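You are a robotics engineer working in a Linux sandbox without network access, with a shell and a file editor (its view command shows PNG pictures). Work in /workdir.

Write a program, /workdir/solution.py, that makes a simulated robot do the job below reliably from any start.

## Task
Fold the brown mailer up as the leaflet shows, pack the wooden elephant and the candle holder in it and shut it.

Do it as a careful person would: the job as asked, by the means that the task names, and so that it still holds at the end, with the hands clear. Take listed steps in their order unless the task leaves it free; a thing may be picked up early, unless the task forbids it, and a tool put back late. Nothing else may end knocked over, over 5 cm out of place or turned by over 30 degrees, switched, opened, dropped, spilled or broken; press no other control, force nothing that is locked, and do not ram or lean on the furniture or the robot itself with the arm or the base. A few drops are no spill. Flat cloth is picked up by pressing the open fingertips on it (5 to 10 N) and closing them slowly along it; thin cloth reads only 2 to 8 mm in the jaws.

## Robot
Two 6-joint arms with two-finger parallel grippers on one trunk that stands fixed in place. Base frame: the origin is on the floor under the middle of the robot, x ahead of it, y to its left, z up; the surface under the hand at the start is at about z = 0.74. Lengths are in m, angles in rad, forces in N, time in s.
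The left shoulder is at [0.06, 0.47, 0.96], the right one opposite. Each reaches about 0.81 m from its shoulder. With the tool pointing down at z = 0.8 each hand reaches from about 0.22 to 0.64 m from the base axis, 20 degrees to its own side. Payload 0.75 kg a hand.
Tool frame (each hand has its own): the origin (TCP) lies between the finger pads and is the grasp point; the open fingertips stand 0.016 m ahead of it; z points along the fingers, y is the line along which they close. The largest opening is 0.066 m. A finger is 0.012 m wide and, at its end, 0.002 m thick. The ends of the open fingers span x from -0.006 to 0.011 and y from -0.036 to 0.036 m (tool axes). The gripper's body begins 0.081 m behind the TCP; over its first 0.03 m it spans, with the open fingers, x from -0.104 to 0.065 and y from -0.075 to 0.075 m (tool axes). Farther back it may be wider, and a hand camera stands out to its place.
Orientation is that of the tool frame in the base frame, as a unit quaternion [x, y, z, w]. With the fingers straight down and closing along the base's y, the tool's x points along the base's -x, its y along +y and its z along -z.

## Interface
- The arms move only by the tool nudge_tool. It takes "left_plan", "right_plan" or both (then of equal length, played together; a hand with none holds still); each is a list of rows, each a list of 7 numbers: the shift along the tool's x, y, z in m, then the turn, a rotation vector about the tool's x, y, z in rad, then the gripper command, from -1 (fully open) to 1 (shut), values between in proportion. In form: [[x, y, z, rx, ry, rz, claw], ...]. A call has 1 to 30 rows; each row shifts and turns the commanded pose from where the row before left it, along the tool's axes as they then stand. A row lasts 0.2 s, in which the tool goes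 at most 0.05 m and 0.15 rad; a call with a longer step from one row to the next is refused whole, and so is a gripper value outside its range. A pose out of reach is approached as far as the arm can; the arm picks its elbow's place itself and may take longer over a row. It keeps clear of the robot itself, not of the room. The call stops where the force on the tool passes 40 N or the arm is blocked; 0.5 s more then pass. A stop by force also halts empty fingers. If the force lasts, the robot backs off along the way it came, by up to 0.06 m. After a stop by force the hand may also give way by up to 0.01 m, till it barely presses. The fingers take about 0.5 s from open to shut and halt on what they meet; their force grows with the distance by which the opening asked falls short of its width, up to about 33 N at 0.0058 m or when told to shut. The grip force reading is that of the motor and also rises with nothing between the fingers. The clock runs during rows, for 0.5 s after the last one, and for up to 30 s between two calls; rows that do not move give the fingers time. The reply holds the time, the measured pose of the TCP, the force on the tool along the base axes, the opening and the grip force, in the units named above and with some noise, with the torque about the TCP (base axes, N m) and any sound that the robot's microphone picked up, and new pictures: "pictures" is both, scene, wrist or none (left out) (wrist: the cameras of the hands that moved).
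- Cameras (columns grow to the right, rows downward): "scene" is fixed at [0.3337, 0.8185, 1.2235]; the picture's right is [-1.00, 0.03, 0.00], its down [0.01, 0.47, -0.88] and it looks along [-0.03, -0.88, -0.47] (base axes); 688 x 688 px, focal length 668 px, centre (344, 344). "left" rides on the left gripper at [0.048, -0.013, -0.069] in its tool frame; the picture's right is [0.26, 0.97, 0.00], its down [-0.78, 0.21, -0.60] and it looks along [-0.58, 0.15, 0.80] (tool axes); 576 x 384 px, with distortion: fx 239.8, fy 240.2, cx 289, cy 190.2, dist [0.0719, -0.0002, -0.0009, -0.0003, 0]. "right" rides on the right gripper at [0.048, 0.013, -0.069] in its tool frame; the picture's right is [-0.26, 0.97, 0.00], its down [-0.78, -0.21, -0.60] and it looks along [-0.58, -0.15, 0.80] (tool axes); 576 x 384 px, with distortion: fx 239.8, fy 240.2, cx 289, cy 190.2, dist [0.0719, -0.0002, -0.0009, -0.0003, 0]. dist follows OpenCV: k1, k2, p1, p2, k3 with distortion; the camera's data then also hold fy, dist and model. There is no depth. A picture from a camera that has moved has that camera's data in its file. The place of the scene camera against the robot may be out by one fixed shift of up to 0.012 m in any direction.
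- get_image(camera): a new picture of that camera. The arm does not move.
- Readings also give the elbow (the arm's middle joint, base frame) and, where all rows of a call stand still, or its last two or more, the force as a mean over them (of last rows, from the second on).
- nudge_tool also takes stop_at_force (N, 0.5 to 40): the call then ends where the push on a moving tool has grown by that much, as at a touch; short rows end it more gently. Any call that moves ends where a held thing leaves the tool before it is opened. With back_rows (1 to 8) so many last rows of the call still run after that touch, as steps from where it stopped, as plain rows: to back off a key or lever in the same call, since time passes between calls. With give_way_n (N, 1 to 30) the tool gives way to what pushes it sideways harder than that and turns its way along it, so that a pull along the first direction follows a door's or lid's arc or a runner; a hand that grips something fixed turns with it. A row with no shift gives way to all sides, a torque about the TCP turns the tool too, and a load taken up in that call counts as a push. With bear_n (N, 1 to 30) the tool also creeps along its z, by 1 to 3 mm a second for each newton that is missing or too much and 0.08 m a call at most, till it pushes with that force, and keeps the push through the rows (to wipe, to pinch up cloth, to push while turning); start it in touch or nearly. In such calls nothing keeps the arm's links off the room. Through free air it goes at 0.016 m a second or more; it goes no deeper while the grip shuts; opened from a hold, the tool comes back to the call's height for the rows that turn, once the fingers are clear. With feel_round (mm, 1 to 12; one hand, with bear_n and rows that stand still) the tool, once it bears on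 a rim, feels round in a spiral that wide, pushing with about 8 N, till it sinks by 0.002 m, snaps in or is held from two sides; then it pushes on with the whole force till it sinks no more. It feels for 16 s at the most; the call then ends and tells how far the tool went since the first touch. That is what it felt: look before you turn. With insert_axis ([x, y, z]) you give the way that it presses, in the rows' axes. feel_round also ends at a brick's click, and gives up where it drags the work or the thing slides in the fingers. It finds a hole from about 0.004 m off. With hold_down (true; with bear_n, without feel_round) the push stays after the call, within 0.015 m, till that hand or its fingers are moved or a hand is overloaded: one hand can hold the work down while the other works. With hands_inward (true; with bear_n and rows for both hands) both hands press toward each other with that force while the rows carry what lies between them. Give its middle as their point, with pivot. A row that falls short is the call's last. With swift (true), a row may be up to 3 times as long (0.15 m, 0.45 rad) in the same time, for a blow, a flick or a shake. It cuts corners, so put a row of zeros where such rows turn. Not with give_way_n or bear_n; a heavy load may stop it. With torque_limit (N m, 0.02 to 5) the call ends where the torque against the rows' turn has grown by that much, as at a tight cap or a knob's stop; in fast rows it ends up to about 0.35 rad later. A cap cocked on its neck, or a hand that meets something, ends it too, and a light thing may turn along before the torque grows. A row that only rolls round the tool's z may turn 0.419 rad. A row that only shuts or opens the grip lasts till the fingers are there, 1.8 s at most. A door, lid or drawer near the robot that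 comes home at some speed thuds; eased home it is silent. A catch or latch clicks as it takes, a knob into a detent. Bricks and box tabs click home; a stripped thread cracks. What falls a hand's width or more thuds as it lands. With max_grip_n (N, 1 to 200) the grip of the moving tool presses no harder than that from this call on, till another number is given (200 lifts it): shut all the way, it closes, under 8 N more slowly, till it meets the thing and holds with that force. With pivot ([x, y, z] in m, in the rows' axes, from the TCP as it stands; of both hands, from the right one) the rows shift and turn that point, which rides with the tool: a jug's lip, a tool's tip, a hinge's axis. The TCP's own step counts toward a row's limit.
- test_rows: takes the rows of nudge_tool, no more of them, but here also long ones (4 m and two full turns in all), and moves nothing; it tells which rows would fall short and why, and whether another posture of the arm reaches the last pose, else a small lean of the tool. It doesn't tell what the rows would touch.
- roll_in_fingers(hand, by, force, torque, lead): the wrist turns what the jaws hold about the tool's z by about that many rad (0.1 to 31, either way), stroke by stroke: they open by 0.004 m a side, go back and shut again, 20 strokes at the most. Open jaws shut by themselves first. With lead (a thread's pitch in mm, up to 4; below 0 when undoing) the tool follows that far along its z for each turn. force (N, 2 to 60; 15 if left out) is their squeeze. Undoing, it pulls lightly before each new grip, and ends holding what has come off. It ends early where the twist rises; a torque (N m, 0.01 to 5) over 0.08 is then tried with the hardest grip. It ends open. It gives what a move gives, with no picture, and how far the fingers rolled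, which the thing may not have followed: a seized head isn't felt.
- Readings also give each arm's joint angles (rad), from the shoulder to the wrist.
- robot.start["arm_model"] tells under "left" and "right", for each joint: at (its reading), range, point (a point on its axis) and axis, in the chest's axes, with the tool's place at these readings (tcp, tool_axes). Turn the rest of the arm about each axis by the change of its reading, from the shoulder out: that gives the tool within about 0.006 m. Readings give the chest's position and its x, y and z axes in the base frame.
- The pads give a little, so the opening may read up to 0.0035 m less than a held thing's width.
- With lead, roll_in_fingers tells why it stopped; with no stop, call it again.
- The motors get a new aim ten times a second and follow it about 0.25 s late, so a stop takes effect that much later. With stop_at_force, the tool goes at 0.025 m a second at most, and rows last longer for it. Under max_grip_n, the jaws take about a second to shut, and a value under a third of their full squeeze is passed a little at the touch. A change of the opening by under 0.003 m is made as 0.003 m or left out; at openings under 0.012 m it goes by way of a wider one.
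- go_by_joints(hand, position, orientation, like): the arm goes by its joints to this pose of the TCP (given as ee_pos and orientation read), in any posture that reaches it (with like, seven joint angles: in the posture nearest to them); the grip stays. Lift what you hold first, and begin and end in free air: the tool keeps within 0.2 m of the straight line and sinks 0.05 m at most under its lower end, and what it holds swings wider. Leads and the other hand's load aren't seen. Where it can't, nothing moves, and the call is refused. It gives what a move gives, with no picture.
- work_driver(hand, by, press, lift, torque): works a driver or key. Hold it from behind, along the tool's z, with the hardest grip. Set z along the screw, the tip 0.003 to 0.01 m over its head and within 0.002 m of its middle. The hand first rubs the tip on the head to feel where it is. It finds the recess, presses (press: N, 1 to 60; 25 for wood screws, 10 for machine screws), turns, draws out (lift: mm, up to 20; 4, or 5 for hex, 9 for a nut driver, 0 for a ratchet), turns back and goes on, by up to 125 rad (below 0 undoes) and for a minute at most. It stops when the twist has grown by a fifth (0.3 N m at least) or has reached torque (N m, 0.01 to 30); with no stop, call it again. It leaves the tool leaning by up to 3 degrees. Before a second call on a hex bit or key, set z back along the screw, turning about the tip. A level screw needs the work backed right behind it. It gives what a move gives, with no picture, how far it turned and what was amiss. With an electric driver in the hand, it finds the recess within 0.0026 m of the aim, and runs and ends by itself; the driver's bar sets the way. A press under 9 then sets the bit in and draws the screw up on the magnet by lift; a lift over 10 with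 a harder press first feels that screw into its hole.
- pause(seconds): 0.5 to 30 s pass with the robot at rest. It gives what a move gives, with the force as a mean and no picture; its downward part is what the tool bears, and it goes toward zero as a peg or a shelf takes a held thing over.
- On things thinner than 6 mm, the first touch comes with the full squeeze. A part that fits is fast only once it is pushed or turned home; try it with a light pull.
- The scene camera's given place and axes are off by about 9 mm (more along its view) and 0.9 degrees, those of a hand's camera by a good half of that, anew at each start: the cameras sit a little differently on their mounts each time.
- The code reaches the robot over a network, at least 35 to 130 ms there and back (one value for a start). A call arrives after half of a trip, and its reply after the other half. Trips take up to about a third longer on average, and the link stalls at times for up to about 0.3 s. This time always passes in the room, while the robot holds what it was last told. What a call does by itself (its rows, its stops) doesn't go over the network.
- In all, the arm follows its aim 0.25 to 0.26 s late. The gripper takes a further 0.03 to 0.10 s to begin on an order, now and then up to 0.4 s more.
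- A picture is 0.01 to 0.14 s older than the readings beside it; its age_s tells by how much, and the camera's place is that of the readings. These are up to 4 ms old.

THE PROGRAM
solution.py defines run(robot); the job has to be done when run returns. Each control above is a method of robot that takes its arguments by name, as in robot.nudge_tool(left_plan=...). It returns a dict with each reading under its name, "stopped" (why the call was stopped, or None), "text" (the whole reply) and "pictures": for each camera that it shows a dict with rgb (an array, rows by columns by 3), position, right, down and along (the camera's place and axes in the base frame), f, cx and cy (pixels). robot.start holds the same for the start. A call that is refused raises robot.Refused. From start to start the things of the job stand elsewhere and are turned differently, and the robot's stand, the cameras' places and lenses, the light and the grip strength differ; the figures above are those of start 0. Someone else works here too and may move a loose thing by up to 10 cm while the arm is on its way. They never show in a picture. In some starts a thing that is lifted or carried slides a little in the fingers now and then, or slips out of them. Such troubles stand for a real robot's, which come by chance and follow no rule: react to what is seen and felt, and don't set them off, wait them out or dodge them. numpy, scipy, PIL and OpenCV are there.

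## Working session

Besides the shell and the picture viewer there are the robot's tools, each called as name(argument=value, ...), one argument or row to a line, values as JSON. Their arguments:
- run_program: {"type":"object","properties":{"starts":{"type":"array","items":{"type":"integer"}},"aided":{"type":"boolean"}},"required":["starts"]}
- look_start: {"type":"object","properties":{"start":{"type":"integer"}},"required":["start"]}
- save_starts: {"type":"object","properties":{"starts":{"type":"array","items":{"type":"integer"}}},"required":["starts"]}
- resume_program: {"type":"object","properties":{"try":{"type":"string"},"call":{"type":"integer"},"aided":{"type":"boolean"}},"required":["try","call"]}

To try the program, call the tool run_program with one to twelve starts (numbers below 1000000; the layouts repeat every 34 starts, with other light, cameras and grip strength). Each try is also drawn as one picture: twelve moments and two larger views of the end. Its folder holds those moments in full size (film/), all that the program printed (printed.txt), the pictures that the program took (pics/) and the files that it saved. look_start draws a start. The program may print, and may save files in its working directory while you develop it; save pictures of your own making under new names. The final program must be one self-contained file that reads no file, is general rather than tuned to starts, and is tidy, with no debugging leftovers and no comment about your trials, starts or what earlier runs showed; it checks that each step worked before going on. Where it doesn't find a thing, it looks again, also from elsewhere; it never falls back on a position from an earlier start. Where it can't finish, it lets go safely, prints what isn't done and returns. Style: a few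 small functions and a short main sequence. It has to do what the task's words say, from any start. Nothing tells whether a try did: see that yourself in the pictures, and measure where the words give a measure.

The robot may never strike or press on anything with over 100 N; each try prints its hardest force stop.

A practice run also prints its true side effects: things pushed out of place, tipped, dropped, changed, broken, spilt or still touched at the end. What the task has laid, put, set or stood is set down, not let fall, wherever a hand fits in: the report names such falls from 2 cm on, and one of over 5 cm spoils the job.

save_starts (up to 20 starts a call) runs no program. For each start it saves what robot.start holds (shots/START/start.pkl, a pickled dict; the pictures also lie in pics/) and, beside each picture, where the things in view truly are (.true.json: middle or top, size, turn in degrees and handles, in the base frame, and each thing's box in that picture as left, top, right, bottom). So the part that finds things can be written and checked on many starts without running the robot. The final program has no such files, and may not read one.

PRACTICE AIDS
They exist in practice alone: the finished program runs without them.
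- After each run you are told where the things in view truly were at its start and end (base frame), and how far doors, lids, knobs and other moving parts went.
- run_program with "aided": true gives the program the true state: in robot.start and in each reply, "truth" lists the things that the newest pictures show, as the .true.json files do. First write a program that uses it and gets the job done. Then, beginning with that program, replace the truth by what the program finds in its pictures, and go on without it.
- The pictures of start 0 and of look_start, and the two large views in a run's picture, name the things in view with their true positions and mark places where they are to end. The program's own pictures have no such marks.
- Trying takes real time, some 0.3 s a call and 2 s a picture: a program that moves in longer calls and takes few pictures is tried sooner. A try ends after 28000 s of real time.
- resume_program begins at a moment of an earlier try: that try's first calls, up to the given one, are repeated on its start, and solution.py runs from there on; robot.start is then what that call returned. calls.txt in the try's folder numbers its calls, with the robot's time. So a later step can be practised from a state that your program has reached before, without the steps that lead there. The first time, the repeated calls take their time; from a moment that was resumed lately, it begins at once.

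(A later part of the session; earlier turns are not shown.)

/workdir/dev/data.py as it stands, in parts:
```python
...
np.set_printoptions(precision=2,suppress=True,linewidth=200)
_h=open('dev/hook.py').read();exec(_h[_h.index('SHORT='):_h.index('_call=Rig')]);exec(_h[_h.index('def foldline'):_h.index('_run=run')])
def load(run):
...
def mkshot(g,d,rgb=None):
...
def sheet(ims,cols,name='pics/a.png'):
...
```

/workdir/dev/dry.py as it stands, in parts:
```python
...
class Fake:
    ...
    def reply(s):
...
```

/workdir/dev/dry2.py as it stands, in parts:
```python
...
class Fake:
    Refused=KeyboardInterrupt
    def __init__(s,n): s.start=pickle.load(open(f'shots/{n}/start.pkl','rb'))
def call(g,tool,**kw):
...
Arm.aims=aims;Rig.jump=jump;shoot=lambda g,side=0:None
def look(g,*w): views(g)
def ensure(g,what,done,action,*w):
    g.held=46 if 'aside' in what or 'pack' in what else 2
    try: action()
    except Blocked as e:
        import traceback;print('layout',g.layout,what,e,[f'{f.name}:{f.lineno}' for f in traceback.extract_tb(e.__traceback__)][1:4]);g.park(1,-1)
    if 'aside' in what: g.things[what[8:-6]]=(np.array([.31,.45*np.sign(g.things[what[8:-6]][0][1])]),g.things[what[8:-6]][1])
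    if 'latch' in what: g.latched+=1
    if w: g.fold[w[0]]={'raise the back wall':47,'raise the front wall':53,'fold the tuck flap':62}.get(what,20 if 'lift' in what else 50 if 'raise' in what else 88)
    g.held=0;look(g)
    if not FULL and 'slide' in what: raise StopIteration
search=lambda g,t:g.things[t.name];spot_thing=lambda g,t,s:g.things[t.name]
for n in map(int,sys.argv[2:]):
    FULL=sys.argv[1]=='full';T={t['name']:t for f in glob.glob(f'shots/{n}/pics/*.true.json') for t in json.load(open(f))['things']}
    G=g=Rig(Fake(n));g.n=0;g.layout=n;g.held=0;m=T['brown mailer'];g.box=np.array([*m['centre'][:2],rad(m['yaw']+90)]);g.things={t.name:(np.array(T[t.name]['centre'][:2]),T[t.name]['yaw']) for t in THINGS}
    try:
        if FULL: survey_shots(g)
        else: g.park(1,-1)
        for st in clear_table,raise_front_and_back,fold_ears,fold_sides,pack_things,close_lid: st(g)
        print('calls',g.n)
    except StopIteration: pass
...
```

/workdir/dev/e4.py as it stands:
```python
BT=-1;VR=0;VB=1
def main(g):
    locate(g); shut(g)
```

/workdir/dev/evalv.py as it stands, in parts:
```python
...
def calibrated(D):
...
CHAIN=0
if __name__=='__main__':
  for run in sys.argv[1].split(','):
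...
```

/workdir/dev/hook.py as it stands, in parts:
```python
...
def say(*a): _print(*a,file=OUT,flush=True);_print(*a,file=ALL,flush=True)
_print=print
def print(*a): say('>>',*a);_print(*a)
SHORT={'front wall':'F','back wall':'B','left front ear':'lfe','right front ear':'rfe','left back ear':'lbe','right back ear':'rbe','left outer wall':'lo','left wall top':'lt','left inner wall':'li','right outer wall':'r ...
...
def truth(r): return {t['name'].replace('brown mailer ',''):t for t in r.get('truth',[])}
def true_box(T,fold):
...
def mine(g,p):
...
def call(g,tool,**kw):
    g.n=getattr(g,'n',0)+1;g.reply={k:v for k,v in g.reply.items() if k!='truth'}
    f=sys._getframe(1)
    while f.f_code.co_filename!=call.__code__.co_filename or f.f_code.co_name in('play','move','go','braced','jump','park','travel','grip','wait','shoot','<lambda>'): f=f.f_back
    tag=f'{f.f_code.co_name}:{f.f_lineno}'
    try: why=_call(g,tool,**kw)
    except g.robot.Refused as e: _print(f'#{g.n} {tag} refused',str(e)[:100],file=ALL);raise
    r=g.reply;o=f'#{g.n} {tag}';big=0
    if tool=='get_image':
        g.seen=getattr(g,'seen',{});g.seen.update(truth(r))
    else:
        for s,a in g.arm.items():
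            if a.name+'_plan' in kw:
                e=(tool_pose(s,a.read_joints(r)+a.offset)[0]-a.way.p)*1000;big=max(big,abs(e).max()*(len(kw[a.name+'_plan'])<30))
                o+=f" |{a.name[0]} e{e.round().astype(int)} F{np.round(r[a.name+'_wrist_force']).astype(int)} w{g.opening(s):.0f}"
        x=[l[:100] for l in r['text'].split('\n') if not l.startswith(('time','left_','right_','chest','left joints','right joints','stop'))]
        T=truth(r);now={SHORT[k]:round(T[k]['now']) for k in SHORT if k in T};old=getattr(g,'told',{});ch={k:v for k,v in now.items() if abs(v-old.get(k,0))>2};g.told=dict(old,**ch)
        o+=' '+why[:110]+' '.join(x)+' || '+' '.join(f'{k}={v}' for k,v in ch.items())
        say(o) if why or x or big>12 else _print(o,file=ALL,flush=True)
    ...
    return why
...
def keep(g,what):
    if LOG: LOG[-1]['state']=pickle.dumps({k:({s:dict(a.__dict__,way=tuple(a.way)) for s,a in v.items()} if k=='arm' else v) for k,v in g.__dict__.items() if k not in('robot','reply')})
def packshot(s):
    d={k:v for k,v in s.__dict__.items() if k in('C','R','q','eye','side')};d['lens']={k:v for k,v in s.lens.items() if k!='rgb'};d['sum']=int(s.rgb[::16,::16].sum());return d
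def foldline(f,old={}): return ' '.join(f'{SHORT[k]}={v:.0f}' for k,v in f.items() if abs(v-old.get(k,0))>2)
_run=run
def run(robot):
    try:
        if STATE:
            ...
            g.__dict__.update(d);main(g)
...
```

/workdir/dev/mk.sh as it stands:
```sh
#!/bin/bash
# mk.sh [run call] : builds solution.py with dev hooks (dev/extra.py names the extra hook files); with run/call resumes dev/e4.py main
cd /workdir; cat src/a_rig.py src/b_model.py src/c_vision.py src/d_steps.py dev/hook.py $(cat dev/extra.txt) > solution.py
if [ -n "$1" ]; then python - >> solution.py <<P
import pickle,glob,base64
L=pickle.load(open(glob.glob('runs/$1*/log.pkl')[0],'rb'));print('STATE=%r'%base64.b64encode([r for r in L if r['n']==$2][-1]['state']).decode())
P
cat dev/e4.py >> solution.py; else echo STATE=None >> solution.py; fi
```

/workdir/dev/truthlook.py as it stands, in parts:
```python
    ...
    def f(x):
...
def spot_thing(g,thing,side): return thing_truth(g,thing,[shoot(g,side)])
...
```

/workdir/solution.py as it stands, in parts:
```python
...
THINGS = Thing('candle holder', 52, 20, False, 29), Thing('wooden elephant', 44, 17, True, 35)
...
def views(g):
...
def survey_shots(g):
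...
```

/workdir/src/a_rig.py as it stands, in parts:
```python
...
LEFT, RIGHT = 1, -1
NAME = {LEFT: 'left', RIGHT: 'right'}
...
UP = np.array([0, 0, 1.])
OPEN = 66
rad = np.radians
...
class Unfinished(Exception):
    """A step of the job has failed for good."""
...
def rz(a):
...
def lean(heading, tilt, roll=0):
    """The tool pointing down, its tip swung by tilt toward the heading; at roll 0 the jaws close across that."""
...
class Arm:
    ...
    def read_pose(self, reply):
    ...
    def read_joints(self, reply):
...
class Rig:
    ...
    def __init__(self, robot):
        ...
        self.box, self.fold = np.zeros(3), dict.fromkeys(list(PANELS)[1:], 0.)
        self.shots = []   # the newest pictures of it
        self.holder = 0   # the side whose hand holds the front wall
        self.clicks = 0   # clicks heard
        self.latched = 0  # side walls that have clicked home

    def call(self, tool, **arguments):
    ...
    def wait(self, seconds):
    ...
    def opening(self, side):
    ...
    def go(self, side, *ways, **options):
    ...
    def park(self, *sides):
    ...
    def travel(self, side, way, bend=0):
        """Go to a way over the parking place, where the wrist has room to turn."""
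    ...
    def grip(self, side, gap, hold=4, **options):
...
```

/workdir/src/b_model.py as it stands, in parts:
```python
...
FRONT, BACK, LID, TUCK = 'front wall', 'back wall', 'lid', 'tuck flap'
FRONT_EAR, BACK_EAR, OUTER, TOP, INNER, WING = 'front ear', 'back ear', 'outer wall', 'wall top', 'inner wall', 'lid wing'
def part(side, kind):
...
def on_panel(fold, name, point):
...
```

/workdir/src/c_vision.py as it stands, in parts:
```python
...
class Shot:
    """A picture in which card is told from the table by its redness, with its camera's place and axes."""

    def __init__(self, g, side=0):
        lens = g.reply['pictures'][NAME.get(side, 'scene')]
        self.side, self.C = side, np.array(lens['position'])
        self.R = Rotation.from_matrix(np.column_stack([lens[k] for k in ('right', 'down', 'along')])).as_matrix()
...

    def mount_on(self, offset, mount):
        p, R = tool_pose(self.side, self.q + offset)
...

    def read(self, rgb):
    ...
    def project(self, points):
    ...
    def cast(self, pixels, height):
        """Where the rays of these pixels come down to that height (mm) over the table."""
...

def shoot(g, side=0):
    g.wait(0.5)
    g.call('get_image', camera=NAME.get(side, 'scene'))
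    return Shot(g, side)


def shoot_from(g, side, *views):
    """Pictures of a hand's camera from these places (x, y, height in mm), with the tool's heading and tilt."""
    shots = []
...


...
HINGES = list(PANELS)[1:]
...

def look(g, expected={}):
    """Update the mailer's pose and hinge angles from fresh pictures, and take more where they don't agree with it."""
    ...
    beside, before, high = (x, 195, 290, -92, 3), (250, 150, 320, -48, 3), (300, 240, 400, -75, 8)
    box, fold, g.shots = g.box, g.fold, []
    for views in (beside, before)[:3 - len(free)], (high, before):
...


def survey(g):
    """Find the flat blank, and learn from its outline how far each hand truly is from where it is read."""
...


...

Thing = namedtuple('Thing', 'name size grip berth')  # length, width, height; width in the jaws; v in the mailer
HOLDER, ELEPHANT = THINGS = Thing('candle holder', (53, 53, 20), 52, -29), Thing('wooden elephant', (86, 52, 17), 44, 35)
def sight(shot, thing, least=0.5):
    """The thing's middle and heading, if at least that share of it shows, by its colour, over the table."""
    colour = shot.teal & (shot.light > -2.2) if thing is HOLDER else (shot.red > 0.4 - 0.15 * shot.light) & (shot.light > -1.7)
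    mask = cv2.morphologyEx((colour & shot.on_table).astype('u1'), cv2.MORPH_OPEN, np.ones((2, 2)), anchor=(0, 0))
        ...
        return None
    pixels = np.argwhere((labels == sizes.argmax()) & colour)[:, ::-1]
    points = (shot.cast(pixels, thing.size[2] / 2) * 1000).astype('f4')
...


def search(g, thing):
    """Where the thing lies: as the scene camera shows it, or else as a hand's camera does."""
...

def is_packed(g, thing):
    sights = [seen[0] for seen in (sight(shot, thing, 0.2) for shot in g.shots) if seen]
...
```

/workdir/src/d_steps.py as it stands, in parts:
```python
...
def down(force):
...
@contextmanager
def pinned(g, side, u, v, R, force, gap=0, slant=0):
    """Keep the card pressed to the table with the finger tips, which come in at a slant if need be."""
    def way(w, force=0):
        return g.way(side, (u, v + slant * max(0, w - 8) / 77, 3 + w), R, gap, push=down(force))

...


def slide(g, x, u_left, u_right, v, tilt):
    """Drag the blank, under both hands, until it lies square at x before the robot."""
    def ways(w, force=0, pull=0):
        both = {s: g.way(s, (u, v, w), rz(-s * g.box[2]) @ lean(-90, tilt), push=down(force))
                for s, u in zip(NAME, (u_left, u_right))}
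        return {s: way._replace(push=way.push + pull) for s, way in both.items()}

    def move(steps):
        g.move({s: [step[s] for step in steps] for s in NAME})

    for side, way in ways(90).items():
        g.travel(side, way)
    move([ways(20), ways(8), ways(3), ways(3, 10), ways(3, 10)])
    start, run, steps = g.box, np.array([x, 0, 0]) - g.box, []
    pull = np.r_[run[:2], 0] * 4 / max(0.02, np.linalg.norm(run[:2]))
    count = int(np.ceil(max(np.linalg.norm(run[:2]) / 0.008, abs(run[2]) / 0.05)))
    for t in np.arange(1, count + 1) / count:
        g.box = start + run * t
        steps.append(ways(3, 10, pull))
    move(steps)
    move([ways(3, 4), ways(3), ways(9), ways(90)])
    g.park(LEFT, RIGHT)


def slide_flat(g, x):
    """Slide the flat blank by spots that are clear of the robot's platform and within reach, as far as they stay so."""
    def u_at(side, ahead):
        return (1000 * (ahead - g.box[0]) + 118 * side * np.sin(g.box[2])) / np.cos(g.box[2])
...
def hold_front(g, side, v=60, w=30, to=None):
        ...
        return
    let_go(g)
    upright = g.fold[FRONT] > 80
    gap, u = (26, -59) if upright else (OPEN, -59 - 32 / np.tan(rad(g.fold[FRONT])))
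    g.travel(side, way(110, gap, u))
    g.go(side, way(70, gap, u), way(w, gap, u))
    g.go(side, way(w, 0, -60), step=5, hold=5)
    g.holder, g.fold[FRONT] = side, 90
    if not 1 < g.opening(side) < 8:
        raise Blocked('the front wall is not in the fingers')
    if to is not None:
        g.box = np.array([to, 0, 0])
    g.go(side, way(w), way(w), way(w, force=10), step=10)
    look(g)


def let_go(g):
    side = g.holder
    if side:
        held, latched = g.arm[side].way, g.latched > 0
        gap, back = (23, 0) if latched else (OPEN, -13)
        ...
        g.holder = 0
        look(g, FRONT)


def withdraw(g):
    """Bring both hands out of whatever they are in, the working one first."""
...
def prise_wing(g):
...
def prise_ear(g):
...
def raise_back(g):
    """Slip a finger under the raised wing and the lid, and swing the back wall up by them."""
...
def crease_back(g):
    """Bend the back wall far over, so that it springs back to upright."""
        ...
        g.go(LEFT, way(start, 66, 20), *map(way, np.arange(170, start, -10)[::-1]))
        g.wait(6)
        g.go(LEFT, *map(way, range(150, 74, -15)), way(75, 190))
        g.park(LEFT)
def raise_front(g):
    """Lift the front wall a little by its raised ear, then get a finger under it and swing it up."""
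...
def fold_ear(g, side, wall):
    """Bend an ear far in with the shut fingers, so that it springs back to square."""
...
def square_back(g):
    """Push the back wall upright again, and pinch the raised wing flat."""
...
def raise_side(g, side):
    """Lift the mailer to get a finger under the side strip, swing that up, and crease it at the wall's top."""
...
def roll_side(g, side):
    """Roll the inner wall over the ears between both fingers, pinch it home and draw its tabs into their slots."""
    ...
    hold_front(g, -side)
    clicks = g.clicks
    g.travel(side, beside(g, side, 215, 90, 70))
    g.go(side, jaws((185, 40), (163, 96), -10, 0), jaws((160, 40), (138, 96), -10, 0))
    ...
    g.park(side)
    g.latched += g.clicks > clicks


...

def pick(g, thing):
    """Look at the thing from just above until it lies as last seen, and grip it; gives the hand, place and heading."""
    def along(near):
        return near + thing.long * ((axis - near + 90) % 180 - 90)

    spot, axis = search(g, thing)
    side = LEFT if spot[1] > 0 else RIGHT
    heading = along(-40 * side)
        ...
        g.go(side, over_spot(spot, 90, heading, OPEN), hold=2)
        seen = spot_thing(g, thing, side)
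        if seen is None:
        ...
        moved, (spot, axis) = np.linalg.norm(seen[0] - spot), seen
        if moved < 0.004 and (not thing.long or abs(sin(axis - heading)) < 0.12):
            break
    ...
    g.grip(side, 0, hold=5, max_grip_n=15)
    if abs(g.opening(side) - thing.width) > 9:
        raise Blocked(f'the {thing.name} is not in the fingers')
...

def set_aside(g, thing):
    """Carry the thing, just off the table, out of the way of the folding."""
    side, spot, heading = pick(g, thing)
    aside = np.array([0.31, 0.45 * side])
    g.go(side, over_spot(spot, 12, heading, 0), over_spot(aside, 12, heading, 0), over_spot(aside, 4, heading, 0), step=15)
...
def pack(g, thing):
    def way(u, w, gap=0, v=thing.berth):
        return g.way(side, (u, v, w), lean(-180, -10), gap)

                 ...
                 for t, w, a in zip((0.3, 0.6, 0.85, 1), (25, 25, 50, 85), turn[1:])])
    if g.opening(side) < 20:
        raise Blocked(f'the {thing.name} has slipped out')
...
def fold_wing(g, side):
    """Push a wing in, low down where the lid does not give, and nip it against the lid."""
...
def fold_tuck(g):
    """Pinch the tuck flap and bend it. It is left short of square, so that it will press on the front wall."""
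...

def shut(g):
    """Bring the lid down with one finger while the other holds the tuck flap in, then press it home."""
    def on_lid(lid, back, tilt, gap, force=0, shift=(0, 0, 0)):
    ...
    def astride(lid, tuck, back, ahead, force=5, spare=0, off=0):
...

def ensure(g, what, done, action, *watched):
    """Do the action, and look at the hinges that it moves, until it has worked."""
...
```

```bash
cd /workdir; python - <<'E'
p='src/d_steps.py';s=open(p).read()
def rep(a,b):
    global s
    assert s.count(a)==1,(s.count(a),a);s=s.replace(a,b)
rep('''def pinned(g, side, u, v, R, force, gap=0, slant=0):''','''def pinned(g, side, u, v, R, force, gap=0, slant=0, height=3):''')
rep("/ 77, 3 + w), R, gap","/ 77, height + w), R, gap")
a=s.index('def slide(g');b=s.index('def slide_flat')
s=s[:a]+'''def slide(g, x, u_left, u_right, v, tilt):
    """Drag the blank, under both hands, until it lies square at x before the robot."""
    def ways(w, force=0):
        return [g.way(side, (u, v, w), rz(-side * g.box[2]) @ lean(-90, tilt), push=down(force))
                for side, u in zip(NAME, (u_left, u_right))]

    def pulling(way, before):
        run = way.p - before.p
        return way._replace(push=way.push + 6 * run / max(0.002, np.linalg.norm(run)))

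    def move(*steps):
        g.move(dict(zip(NAME, zip(*steps))))

    for side, way in zip(NAME, ways(90)):
        g.travel(side, way)
    move(ways(20), ways(8), ways(3), ways(3, 10), ways(3, 10))
    start, run, steps = g.box, np.array([x, 0, 0]) - g.box, [ways(3, 10)]
    count = int(np.ceil(max(np.linalg.norm(run[:2]) / 0.008, abs(run[2]) / 0.05)))
    for t in np.arange(1, count + 1) / count:
        g.box = start + run * t
        steps.append(list(map(pulling, ways(3, 10), steps[-1])))
    move(*steps)
    move(ways(3, 4), ways(3), ways(9), ways(90))
    g.park(LEFT, RIGHT)


'''+s[b:]
rep('''way(w, force=10), step=10)
    look(g)''','''way(w, force=10), step=10)
    look(g, {FRONT: 88})''')
rep("        look(g, FRONT)\n","        look(g, {FRONT: 90 if latched else 53})\n")
rep("    clicks = g.clicks\n","")
rep("    g.latched += g.clicks > clicks\n","")
rep("held, latched = g.arm[side].way, g.latched > 0","held, latched = g.arm[side].way, g.fold[part(LEFT, OUTER)] > 80")
rep("seen = spot_thing(g, thing, side)","seen = sight(shoot(g, side), thing)")
rep("thing.long * ((axis - near + 90) % 180 - 90)","long * ((axis - near + 90) % 180 - 90)")
rep("    spot, axis = search(g, thing)\n","    (spot, axis), long = search(g, thing), thing.size[0] > thing.size[1]\n")
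rep("(not thing.long or abs","(not long or abs")
rep("thing.width","thing.grip")
rep('''    def way(u, w, gap=0, v=thing.berth):
        return g.way(side, (u, v, w), lean(-180, -10), gap)''','''    def way(u, w, gap=0):
        return g.way(side, (u, side * thing.berth, w), lean(-180, -10), gap)''')
a=s.index('    let_go(g)\n    start = g.fold[LID]');b=s.index('    g.wait(6)\n    g.go(LEFT, on_lid(90')
s=s[:a]+'''    let_go(g)
    if g.fold[LID] > 30 and g.fold[LID] + g.fold[TUCK] < 155:
        reopen(g)
    start = g.fold[LID]
    if start < 55:
        path = [(15, 103, 32, 42), (30, 115, 42, 40), (45, 126, 44, 37), (55, 128, 44, 35, 4)]
        first = (start, 90, np.interp(start, [0, 30], [24, 42]), 42)
        g.travel(LEFT, astride(*first, 0, 16, 65), 1)
        g.go(LEFT, astride(*first, 0, 16, 40), astride(*first, 3, 16), astride(*first, 3))
        g.go(LEFT, *[astride(*at) for at in path if at[0] > start], step=8)
        g.go(LEFT, astride(64, 127, 44, 35, 4), astride(68, 122, 44, 28, 4), astride(72, 113, 44, 22, 4), step=4)
        g.go(LEFT, on_lid(74, 44, 11, 52, 4), on_lid(76, 44, 10, OPEN, 5), step=2)
    else:
        g.travel(LEFT, on_lid(start, 44, 10, OPEN, shift=70 * UP), 1)
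        g.go(LEFT, on_lid(start, 44, 10, OPEN))
    g.go(LEFT, on_lid(82, 44, 10, OPEN, 8), on_lid(90, 44, 10, OPEN, 10), step=8)
'''+s[b:]
rep('''def shut(g):''','''def reopen(g):
    """Swing a lid that has missed back up, from under its tuck flap."""
    def way(a, v=55, off=5):
        return g.way(LEFT, on_panel({**g.fold, LID: a}, TUCK, (260, v, off)), lean(-90, 75))

    start = g.fold[LID]
    with pinned(g, RIGHT, -20, 90, lean(-90, 55), 8, height=63):
        g.travel(LEFT, way(start, 170, 12), -1)
        g.go(LEFT, way(start, 55, 12), *map(way, np.linspace(start, -28, 9)))
        g.wait(5)
        g.go(LEFT, way(-10), way(10), way(25), way(25, 170))
        g.park(LEFT)
    look(g, {LID: 10, TUCK: 55})


def shut(g):''')
a=s.index('def ensure(g');s=s[:a]+'''def ensure(g, what, done, action, expected=None):
    """Do the action, and look whether the hinges have moved as expected, until it has worked."""
    for _ in range(4):
        if done():
            return
        try:
            action()
        except Blocked as trouble:
            print(f'{what}: {trouble}')
            withdraw(g)
        look(g, expected)
    if not done():
        raise Unfinished(what)


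def ensure_fold(g, what, action, least, expected):
    hinge = next(iter(expected))
    ensure(g, what, lambda: g.fold[hinge] >= least, action, expected)


def ensure_place(g, x, how, *spots):
    ensure(g, 'slide the blank into place', lambda: np.all(np.abs(g.box - [x, 0, 0]) < [0.009, 0.015, 0.08]),
           lambda: how(g, x, *spots))


def clear_table(g):
    for thing in THINGS:
        ensure(g, f'set the {thing.name} aside', lambda: abs(search(g, thing)[0][1]) > 0.4, lambda: set_aside(g, thing))


def raise_front_and_back(g):
    wing, ear = part(LEFT, WING), part(LEFT, FRONT_EAR)
    ensure_place(g, 0.255, slide_flat)
    ensure_fold(g, 'lift a wing', lambda: prise_wing(g), 12, {wing: 20})
    ensure_fold(g, 'raise the back wall', lambda: raise_back(g), 35, {BACK: 47, wing: 20})
    ensure_place(g, 0.315, slide, 35, 35, 120, 14)
    ensure_fold(g, 'crease the back wall', lambda: crease_back(g), 80,
                {BACK: 88, part(LEFT, BACK_EAR): -22, part(RIGHT, BACK_EAR): -22})
    ensure_place(g, 0.378, slide, -5, -5, 190, 35)
    ensure_fold(g, 'lift an ear', lambda: prise_ear(g), 12, {ear: 22})
    ensure_fold(g, 'raise the front wall', lambda: raise_front(g), 42, {FRONT: 53, ear: 25})


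def fold_ears(g):
    for side in RIGHT, LEFT:
        for wall, kind in (BACK, BACK_EAR), (FRONT, FRONT_EAR):
            ear = part(side, kind)
            ensure_fold(g, f'fold the {ear} in', lambda: fold_ear(g, side, wall), 78, {ear: 92, BACK: 70})
    ensure_fold(g, 'stand the back wall upright', lambda: square_back(g), 84, {BACK: 88, part(LEFT, WING): 0})


def fold_sides(g):
    for side in NAME:
        outer, top, inner, clicks = part(side, OUTER), part(side, TOP), part(side, INNER), g.clicks
        ensure_fold(g, f'raise the {outer}', lambda: raise_side(g, side), 35, {outer: 50, top: 55})
        ensure(g, f'latch the {inner}', lambda: g.clicks >= clicks + 2 and g.fold[outer] > 80,
               lambda: roll_side(g, side), {outer: 90, top: 87, inner: 93})
        g.fold.update({outer: 90, top: 87, inner: 93, part(side, FRONT_EAR): 90, part(side, BACK_EAR): 90})


def pack_things(g):
    for thing in THINGS:
        ensure(g, f'pack the {thing.name}', lambda: is_packed(g, thing), lambda: pack(g, thing))


def close_lid(g):
    ensure_fold(g, 'fold the right wing', lambda: fold_wing(g, RIGHT), 82, {part(RIGHT, WING): 90})
    ensure_fold(g, 'fold the tuck flap', lambda: fold_tuck(g), 50, {TUCK: 62, LID: 0})
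    ensure_fold(g, 'fold the left wing', lambda: fold_wing(g, LEFT), 82, {part(LEFT, WING): 90})
    ensure_fold(g, 'shut the lid', lambda: shut(g), 84, {LID: 90, TUCK: 88})


'''+s[s.index('def run(robot)'):]
open(p,'w').write(s)
p='src/a_rig.py';s=open(p).read()
rep("        self.latched = 0  # side walls that have clicked home\n","");rep("[]   # the newest","[]  # the newest");rep("0   # the side","0  # the side");rep("0   # clicks","0  # clicks")
open(p,'w').write(s)
p='src/c_vision.py';s=open(p).read()
rep("def look(g, expected={}):","def look(g, expected=None):");rep("    box, fold, g.shots = g.box, g.fold, []","    box, fold, expected, g.shots = g.box, g.fold, expected or {}, []")
open(p,'w').write(s)
p='dev/hook.py';s=open(p).read()
rep("if k not in('robot','reply')","if k not in('robot','reply','shots','taken')")
a=s.index('def packshot');b=s.index('def foldline');s=s[:a]+s[b:]
rep("'shoot','<lambda>'","'shoot','shoot_from','<lambda>'")
open(p,'w').write(s)
E
cat > dev/vislog.py <<'E'
_init=Shot.__init__;TAKEN=[]
def init(s,g,side=0):
    _init(s,g,side);lens=g.reply['pictures'][NAME.get(side,'scene')];d={k:v for k,v in s.__dict__.items() if k in('C','R','q','eye','side')};d['lens']={k:v for k,v in lens.items() if k!='rgb'};d['sum']=int(lens['rgb'][::16,::16].sum());TAKEN.append(d);s.d=d;s.g=g
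Shot.__init__=init
_survey,_look,_sight,_fit=survey,look,sight,fit_edges;Q=[]
def fit_edges(*a):
    Q.append(_fit(*a));return Q[-1]
def survey(g):
    g.seen=truth(g.reply);TAKEN.clear();Q.clear();g.warp=np.zeros(3)
    try: _survey(g)
    finally:
        T=dict(g.seen);DATA.append(dict(kind='survey',shots=list(TAKEN),T=T,n=g.n))
        if T: box0=true_box(T,g.fold);g.warp=np.r_[0,0,g.box[2]-box0[2]];g.warp[:2]=g.box[:2]-mine(g,box0)[:2]
        say('cal',np.round(Q,2),(g.box*[1000,1000,57.3]).round(1),'warp',(g.warp*[1000,1000,57.3]).round(1),*[np.degrees(g.arm[s].offset).round(1) for s in NAME]);keep(g,'cal')
def look(g,expected=None):
    g.seen={};TAKEN.clear();Q.clear();box,old=g.box,dict(g.fold)
    try: _look(g,expected)
    finally:
        T=dict(g.seen);w=expected or {};tf={**g.fold,**{k:T[k]['now'] for k in HINGES if k in T}}
        DATA.append(dict(kind='look',shots=list(TAKEN),T=T,n=g.n,watched=w,prior=(box,old),post=(g.box,dict(g.fold)),holder=g.holder))
        e=((g.box-mine(g,true_box(T,tf)))*[1000,1000,57.3]).round().astype(int) if 'brown mailer' in T else ''
        say(f'#{g.n} look','q'+','.join('%.0f'%(q*100) for q in Q),*(g.box*[1000,1000,57.3]).round().astype(int),f'E{e}' if len(e) and abs(e).max()>1 else '','tilt %d'%T['brown mailer']['tilt'] if T.get('brown mailer',{}).get('tilt',0)>1 else '',
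            *[f'{SHORT[k]}={v:.0f}'+(f'/{tf[k]:.0f}' if abs(v-tf[k])>2.5 else '') for k,v in g.fold.items() if abs(v-tf[k])>6 or k in w and(abs(v-old[k])>2 or k==next(iter(w)))]);keep(g,'look')
def sight(shot,thing,least=.5):
    r=_sight(shot,thing,least);g=shot.g;t=getattr(g,'seen',{}).get(thing.name);DATA.append(dict(kind='thing',name=thing.name,shots=[shot.d],T=dict(getattr(g,'seen',{})),n=g.n,least=least))
    e=None if r is None or not t else np.r_[(r[0]-mine(g,t['centre'][:2]))*1000,(thing is ELEPHANT)*((r[1]-t['yaw']+90)%180-90)].round()
    bad=least>.3 and (r is None or e is not None and abs(e).max()>(4 if shot.side else 30))
    (say if bad else lambda *a:_print(*a,file=ALL))(f'#{g.n} sight',thing.name[:6],shot.side,r and r[0].round(3),'err',e);return r
E
echo dev/vislog.py > dev/extra.txt
python - <<'E'
p='/workdir/dev/dry2.py';s=open(p).read()
s=s.replace("def look(g,*w): views(g)","fit_mailer=lambda g,shots,box,w:1;fit_edges=lambda *a:1;scan_table=lambda *a:G.box;shift_to_fit=lambda *a:G.box\n_search=search")
s=s.replace("def ensure(g,what,done,action,*w):","def ensure(g,what,done,action,w=None):")
a=s.index("    if 'latch' in what");b=s.index("    g.held=0;look(g)");s=s[:a]+"    g.fold.update(w or {})\n"+s[b:]
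s=s.replace("spot_thing=lambda g,t,s:g.things[t.name]","sight=lambda s,t:G.things[t.name]").replace("survey_shots(g)","survey(g)")
s=s.replace("        print('calls',g.n)","        print('calls',g.n);g.fold.update({LID:54,TUCK:57});look=lambda g,w:g.fold.update(w);shut(g);g.fold.update({LID:75,TUCK:95});shut(g);sight=lambda *a:None\n        with suppress(Unfinished): _search(g,HOLDER)")
open(p,'w').write(s)
E
python dev/dry2.py full 5
```

```text
calls 521
prise 838 l.hands (18, 5)
prise 839 r.hands (18, 5)
raise_front 905 l.limit (3, 5)
raise_front 909 l.hands (14, 5)
square_back 950 l.limit (6, 5)
square_back 951 l.limit (6, 5)
raise_side 975 l.hands (20, 5)
roll_side 995 l.hands (13, 5)
roll_side 997 l.hands (11, 5)
roll_side 999 l.hands (19, 5)
roll_side 1000 l.hands (19, 5)
roll_side 1001 l.hands (19, 5)
roll_side 1002 l.hands (19, 5)
raise_side 975 r.hands (20, 5)
roll_side 995 r.hands (13, 5)
roll_side 997 r.hands (11, 5)
roll_side 999 r.hands (19, 5)
roll_side 1000 r.hands (19, 5)
roll_side 1001 r.hands (19, 5)
roll_side 1002 r.hands (19, 5)
shut 1148 l.elbow (17, 5)
```

```bash
cd /workdir; cat > dev/evals.py <<'E'
exec(open('/workdir/dev/evalv.py').read().replace("__name__=='__main__'","0"))
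def err(r,t,th,f=lambda p:np.array(p)): return None if r is None else np.r_[(r[0]-f(t['centre'][:2]))*1000,(th is ELEPHANT)*((r[1]-t['yaw']+90)%180-90)].round().astype(int)
if sys.argv[1]=='scene':
  for th in THINGS:
    o=[]
    for n in range(40):
        c=pickle.load(open(f'shots/{n}/start.pkl','rb'))['pictures']['scene'];T={t['name']:t for f in glob.glob(f'shots/{n}/pics/*.true.json') for t in json.load(open(f))['things']}
        s=mkshot(None,dict(lens=c,side=0,C=np.array(c['position']),R=np.column_stack([c[k] for k in('right','down','along')])),c['rgb']);o.append(f'{n}:{err(sight(s,th),T[th.name],th)}')
    print(th.name,*o)
else:
  for run in sys.argv[1].split(','):
    D=load(run);g,q=calibrated(D)
    for e in D:
        if e['kind']=='thing' and e['shots'][0]['side'] or e['kind']=='look' and e['n']>int(sys.argv[2]):
            for th in THINGS:
                if th.name in e['T'] and e.get('name',th.name)==th.name: print(e['n'],th.name[:6],*[err(sight(mkshot(g,d),th,.5 if 'name' in e else .2),e['T'][th.name],th,lambda p:mine(g,p)) for d in e['shots'] if d['side']],end=' | ')
E
python dev/evals.py scene;python dev/evals.py 069 700 | cut -c1-1500
```

```text
candle holder 0:[ 10 -18   0] 1:[-16  21   0] 2:[ 22 -82   0] 3:[ 5 12  0] 4:[  2 -17   0] 5:[-24  11   0] 6:[ 24 -25   0] 7:[ 13 -63   0] 8:[ -4 -53   0] 9:[12 -2  0] 10:[-14 -14   0] 11:[ 18 -46   0] 12:[ 12 -12   0] 13:[ -6 -26   0] 14:[-22  -3   0] 15:[ 14 -62   0] 16:[ 25 -74   0] 17:[-20  23   0] 18:[  1 -44   0] 19:[ 11 -17   0] 20:[17  4  0] 21:[-20  -9   0] 22:[ 21 -65   0] 23:[ -9 -73   0] 24:[ 21 -49   0] 25:[ 0 21  0] 26:[-4  2  0] 27:[ 23 -56   0] 28:[8 0 0] 29:[-23  -9   0] 30:[-31  19   0] 31:[ 7 14  0] 32:[-12 -17   0] 33:[  8 -70   0] 34:[ 8 15  0] 35:[-1 11  0] 36:[ 3 12  0] 37:[ 10 -24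   0] 38:[ -9 -13   0] 39:[-7 -3  0]
wooden elephant 0:[ 6 -9 -8] 1:[-18   6  -8] 2:[ 14 -36  -5] 3:[  5  10 -10] 4:[-2 -6 -5] 5:[-28   9  -6] 6:[20 -5 -9] 7:[ 14 -14  -8] 8:[  4 -16  -7] 9:[14 -4 -7] 10:[ -6 -14  -7] 11:[ 11 -12  -7] 12:None 13:[ 3 -1 -7] 14:None 15:[  8 -28  -7] 16:[ 28 -29  -9] 17:[-12   7  -8] 18:[  6 -11  -8] 19:[  7   8 -35] 20:[16 -4 -8] 21:[ -9 -11  -7] 22:[  8 -19 -38] 23:[ -9 -34  -6] 24:[ 14  -7 -36] 25:[ 3 13 -7] 26:[-7 -2 -9] 27:[ 16 -12  -7] 28:[  3   7 -11] 29:[-11   2 -10] 30:[-15   9  -9] 31:None 32:[-7 -5 -8] 33:[  1 -16 -12] 34:[ 7  7 -7] 35:[-2  4 -7] 36:[ 7  2 -7] 37:None 38:[-11  -2  -6] 39:[ 0 -7 -8]
66 candle [-2  1  0] | 97 wooden None | 703 candle [-1 -5  0] None None None | 703 wooden None None None None | 709 candle [-5  1  0] | 735 candle [-1 -7  0] [ 3 -3  0] [-1  7  0] [3 2 0] | 735 wooden None None None None | 743 wooden None | 769 candle [-1 -7  0] [ 3 -2  0] [-1  7  0] [4 2 0] | 769 wooden [-17   1 -26] [ -9   3 -33] [-18  14 -13] [  1   6 -11] | 785 candle [-2  6  0] [3 2 0] | 785 wooden [  6   8 -10] [19  2 -4] | 804 candle [-9  1  0] [3 3 0] | 804 wooden None [22 -3 30] | 824 candle [-2 -8  0] [ 2 -3  0] [-9  1  0] [2 2 0] | 824 wooden [-16   1 -27] [ -7   2 -32] [-23  16  -9] [  4   6 -10] | 839 candle [-3 -7  0] [5 0 0] | 839 wooden [-18   2 -25] [ -8   2 -29] | 858 candle [-2 -9  0] [ 6 -1  0] | 858 wooden [-20  -5   4] [ -7   2 -36] | 877 candle [-21  -9   0] [ 7 -2  0] | 877 wooden [-20  -6   7] [ -5   1 -41] | 897 candle None [ 3 -4  0] [-11   0   0] [2 1 0] | 897 wooden [-17   2 -27] [ -6   2 -38] None [  4   6 -12] | 924 candle None None None None | 924 wooden [  23 -128   67] [ 62 -71  86] [19 37 90] [ 60 -12  86] | 951 candle None None None None | 951 wooden [  32 -128   67] [ 69 -78  87] [28 32 89] [ 67 -17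  87] | 978 candle None None None None | 978 wooden [  40 -132   75] [ 75 -81  87] [35 30 90] [ 73 -21  87] | 1005 candle None None None None | 1005 wooden [  49 -132   86] None [45 24 87] None | 
```

```bash
cd /workdir; python - <<'E'
exec(open('/workdir/dev/evalv.py').read().replace("__name__=='__main__'","0"))
D=load('069');g,q=calibrated(D);L={(e['n'],e['kind']):e for e in D};ims=[]
for k,i in((97,'thing'),0),((709,'thing'),0),((769,'look'),0),((769,'look'),2),((924,'look'),1),((703,'look'),0):
    s=mkshot(g,L[k]['shots'][i]);v=lambda c,lo,hi:cv2.applyColorMap(np.clip((c-lo)/(hi-lo)*255,0,255).astype('u1'),cv2.COLORMAP_TURBO)
    ims+=[cv2.resize(x[:230,100:480],None,fx=.7,fy=.7) for x in(s.rgb[...,::-1].copy(),v(s.red,0,1),v(s.light+s.red,-2,.5))]
sheet(ims,6)
E
```

```text
(no output)
```

View /workdir/pics/a.png

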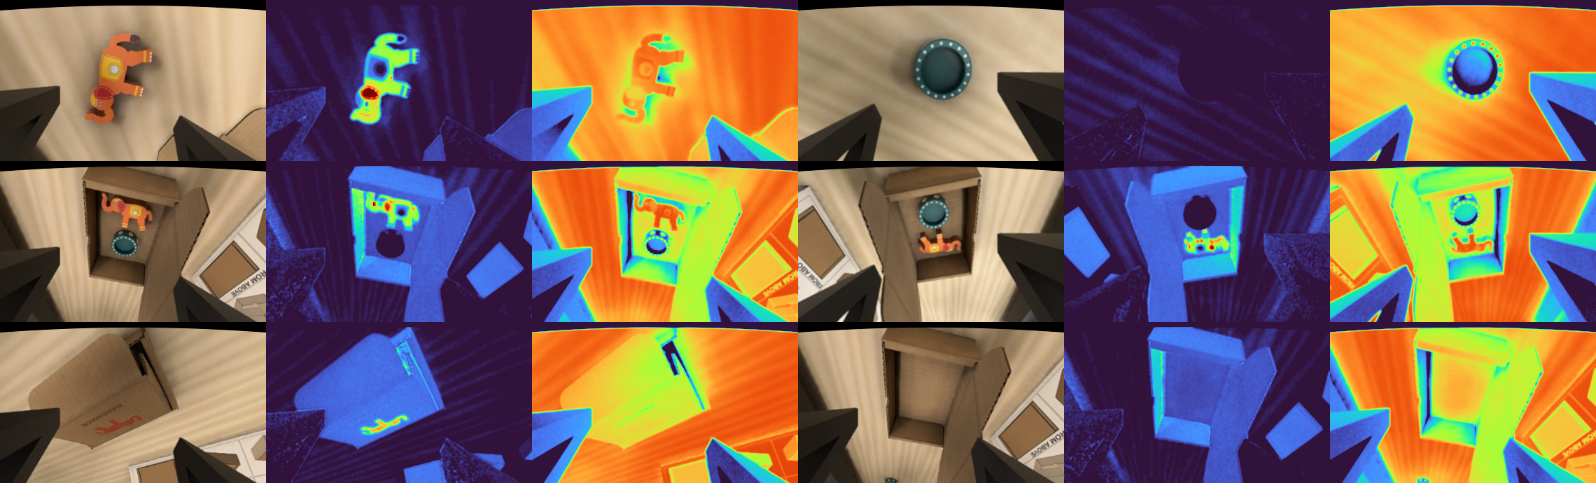

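```bash
cd /workdir; python - <<'E'
p='/workdir/src/c_vision.py';s=open(p).read()
s=s.replace("(shot.red > 0.4 - 0.15 * shot.light) & (shot.light > -1.7)","(shot.red > 0.27) & (shot.light + shot.red > -1)")
open(p,'w').write(s)
exec(open('/workdir/dev/evalv.py').read().replace("__name__=='__main__'","0"))
D=load('069');g,q=calibrated(D);L={(e['n'],e['kind']):e for e in D};ims=[]
for k in(97,'thing'),(743,'thing'):
    e=L[k];s=mkshot(g,e['shots'][0]);t=e['T']['wooden elephant'];c=mine(g,t['centre'][:2]);U,V=np.meshgrid(np.arange(-60,60,.25),np.arange(40,-40,-.25))
    P=np.dstack([U,V,U*0])/1000@rz(rad(t['yaw'])+g.warp[2]).T+[*c,.757];im=cv2.remap(s.rgb[...,::-1],s.project(P).astype('f4'),None,cv2.INTER_CUBIC);im[160]=im[:,240]=0;im[::40,::40]=255;ims.append(im)
    m=(s.red>.27)&(s.light+s.red>-1);pts=s.cast(np.argwhere(m)[:,::-1],8.5);w,v=np.linalg.eigh(np.cov(pts.T));print(sight(s,ELEPHANT),c,t['yaw'],np.degrees(np.arctan2(v[1,1],v[0,1])),pts.mean(0)*1000-c*1000)
sheet(ims,2)
E
```

```text
(array([0.29, 0.36]), 49.1582145690918) [0.3  0.36] 56.0 -136.52966781763428 [-3.9   2.87]
(array([0.31, 0.45]), 51.035858154296875) [0.31 0.45] 58.0 45.1696295107442 [-4.76  2.4 ]
```

View /workdir/pics/a.png

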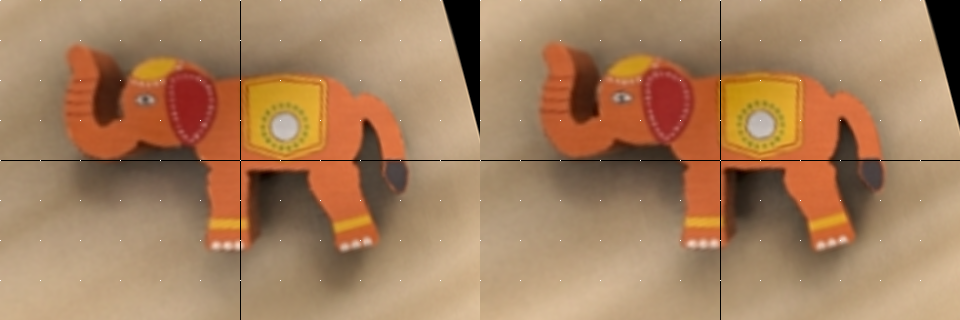

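```bash
cd /workdir; python - <<'E'
p='/workdir/src/c_vision.py';s=open(p).read()
def rep(a,b):
    global s
    assert s.count(a)==1,(s.count(a),a);s=s.replace(a,b)
a=s.index('    def __init__(self, g, side=0):');b=s.index('    def mount_on')
s=s[:a]+'''    def __init__(self, g, side):
        arm, lens = g.arm[side], g.reply['pictures'][NAME[side]]
        p, R = arm.read_pose(g.reply)
        axes = Rotation.from_matrix(np.column_stack([lens[k] for k in ('right', 'down', 'along')])).as_matrix()
        self.side, self.q, self.eye = side, arm.read_joints(g.reply), (R.T @ (lens['position'] - p), R.T @ axes)
        self.K = np.array([[lens['f'], 0, lens['cx'] - 0.5], [0, lens.get('fy', lens['f']), lens['cy'] - 0.5], [0, 0, 1]])
        self.mount_on(arm.offset, arm.mount)
        self.read(cv2.undistort(lens['rgb'], self.K, np.array(lens.get('dist', np.zeros(5)), float)))

'''+s[b:]
rep("def shoot(g, side=0):","def shoot(g, side):");rep("camera=NAME.get(side, 'scene'))","camera=NAME[side])")
rep("a hand's camera","its camera") if 0 else None
a=s.index('    pixels = np.argwhere((labels');b=s.index('def is_packed')
s=s[:a]+'''    points = shot.cast(np.argwhere((labels == sizes.argmax()) & colour)[:, ::-1], thing.size[2] / 2)
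    longest = np.linalg.eigh(np.cov(points.T))[1][:, 1]
    heading = np.degrees(np.arctan2(longest[1], longest[0])) + thing.skew
    axes = rz(rad(heading))[:2, :2]
    low, high = (points @ axes).min(0), (points @ axes).max(0)
    if not least < np.prod((high - low) * 1000 / thing.size[:2]) < 2.2:
        return None
    return axes @ (low + high) / 2, heading


def search(g, thing):
    """Look over the table, beginning on the side where the thing belongs, until it shows."""
    first = np.sign(thing.berth)
    for view in (340, 470, 380, -90, -12), (340, 220, 380, -90, -8), (380, 330, 380, 0, -28), (280, 100, 380, -30, -10):
        for side in first, -first:
            seen = side != g.holder and sight(shoot_from(g, side, view)[0], thing)
            if seen:
                return seen
    raise Unfinished(f'find the {thing.name}')


'''+s[b:]
a=s.index('Thing = namedtuple');b=s.index('def sight')
s=s[:a]+'''# Size and width in the jaws (mm), the turn from the outline's main axis to the body's, and the place (v) in the mailer.
Thing = namedtuple('Thing', 'name size grip skew berth')
HOLDER = Thing('candle holder', (53, 53, 20), (45, 58), 0, -29)
ELEPHANT = Thing('wooden elephant', (86, 52, 17), (18, 56), 12, 35)
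THINGS = HOLDER, ELEPHANT


'''+s[b:]
open(p,'w').write(s)
p='src/d_steps.py';s=open(p).read()
rep("    if abs(g.opening(side) - thing.grip) > 9:","    if not thing.grip[0] < g.opening(side) < thing.grip[1]:")
rep("    if g.opening(side) < 20:","    if g.opening(side) < 10:")
rep("def pick(g, thing):","def pick(g, thing, spot, axis):")
rep("    (spot, axis), long = search(g, thing), thing.size[0] > thing.size[1]\n    side = LEFT if spot[1] > 0 else RIGHT\n","    side, long = LEFT if spot[1] > 0 else RIGHT, thing.size[0] > thing.size[1]\n")
rep('''def set_aside(g, thing):
    """Carry the thing, just off the table, out of the way of the folding."""
    side, spot, heading = pick(g, thing)''','''def set_aside(g, thing, seen):
    """Carry the thing, just off the table, out of the way of the folding."""
    side, spot, heading = pick(g, thing, *seen)''')
rep("    side, spot, heading = pick(g, thing)\n","    side, spot, heading = pick(g, thing, *search(g, thing))\n")
rep('''    for thing in THINGS:
        ensure(g, f'set the {thing.name} aside', lambda: abs(search(g, thing)[0][1]) > 0.4, lambda: set_aside(g, thing))
''','''    def aside():
        seen[:] = search(g, thing)
        return abs(seen[0][1]) > 0.39

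    seen = []
    for thing in THINGS:
        ensure(g, f'set the {thing.name} aside', aside, lambda: set_aside(g, thing, seen))
''')
rep("    for thing in THINGS:\n        ensure(g, f'pack the","    for thing in THINGS:\n        g.shots = []\n        ensure(g, f'pack the")
open(p,'w').write(s)
p='dev/vislog.py';s=open(p).read()
rep("def init(s,g,side=0)","def init(s,g,side)");rep("abs(e).max()>(4 if shot.side else 30)","abs(e).max()>6")
open(p,'w').write(s)
p='dev/dry2.py';s=open(p).read()
rep("    try: action()","    if 'aside' in what: done()\n    try: action()")
open(p,'w').write(s)
E
python dev/dry2.py full 5 | grep -v hands; python dev/evals.py 069 700 | cut -c1-600; dev/mk.sh
```

```text
calls 521
raise_front 906 l.limit (3, 5)
square_back 951 l.limit (6, 5)
square_back 952 l.limit (6, 5)
shut 1148 l.elbow (17, 5)
66 candle [-2  2  0] | 97 wooden [-4 -1 -1] | 703 candle [-1 -5  0] None None None | 703 wooden None None [ 0 -1  1] None | 709 candle [-5  1  0] | 735 candle [-2 -5  0] [ 3 -2  0] [-1  6  0] [3 2 0] | 735 wooden None None [ 0 -1  2] None | 743 wooden [-5 -2 -1] | 769 candle [-2 -6  0] [ 3 -2  0] [-1  7  0] [3 2 0] | 769 wooden [-2 -5  0] [ 3 -1  0] [-3  5 -4] [ 2  1 -3] | 785 candle [-2  6  0] [3 1 0] | 785 wooden [ 7  4 -8] [17  1 25] | 804 candle [-8  1  0] [3 2 0] | 804 wooden [ -5   5 -69] [19  0 19] | 824 candle [-2 -7  0] [ 1 -2  0] [-9  1  0] [2 2 0] | 824 wooden [-2 -4 -1] [ 3 -1  0] 
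```

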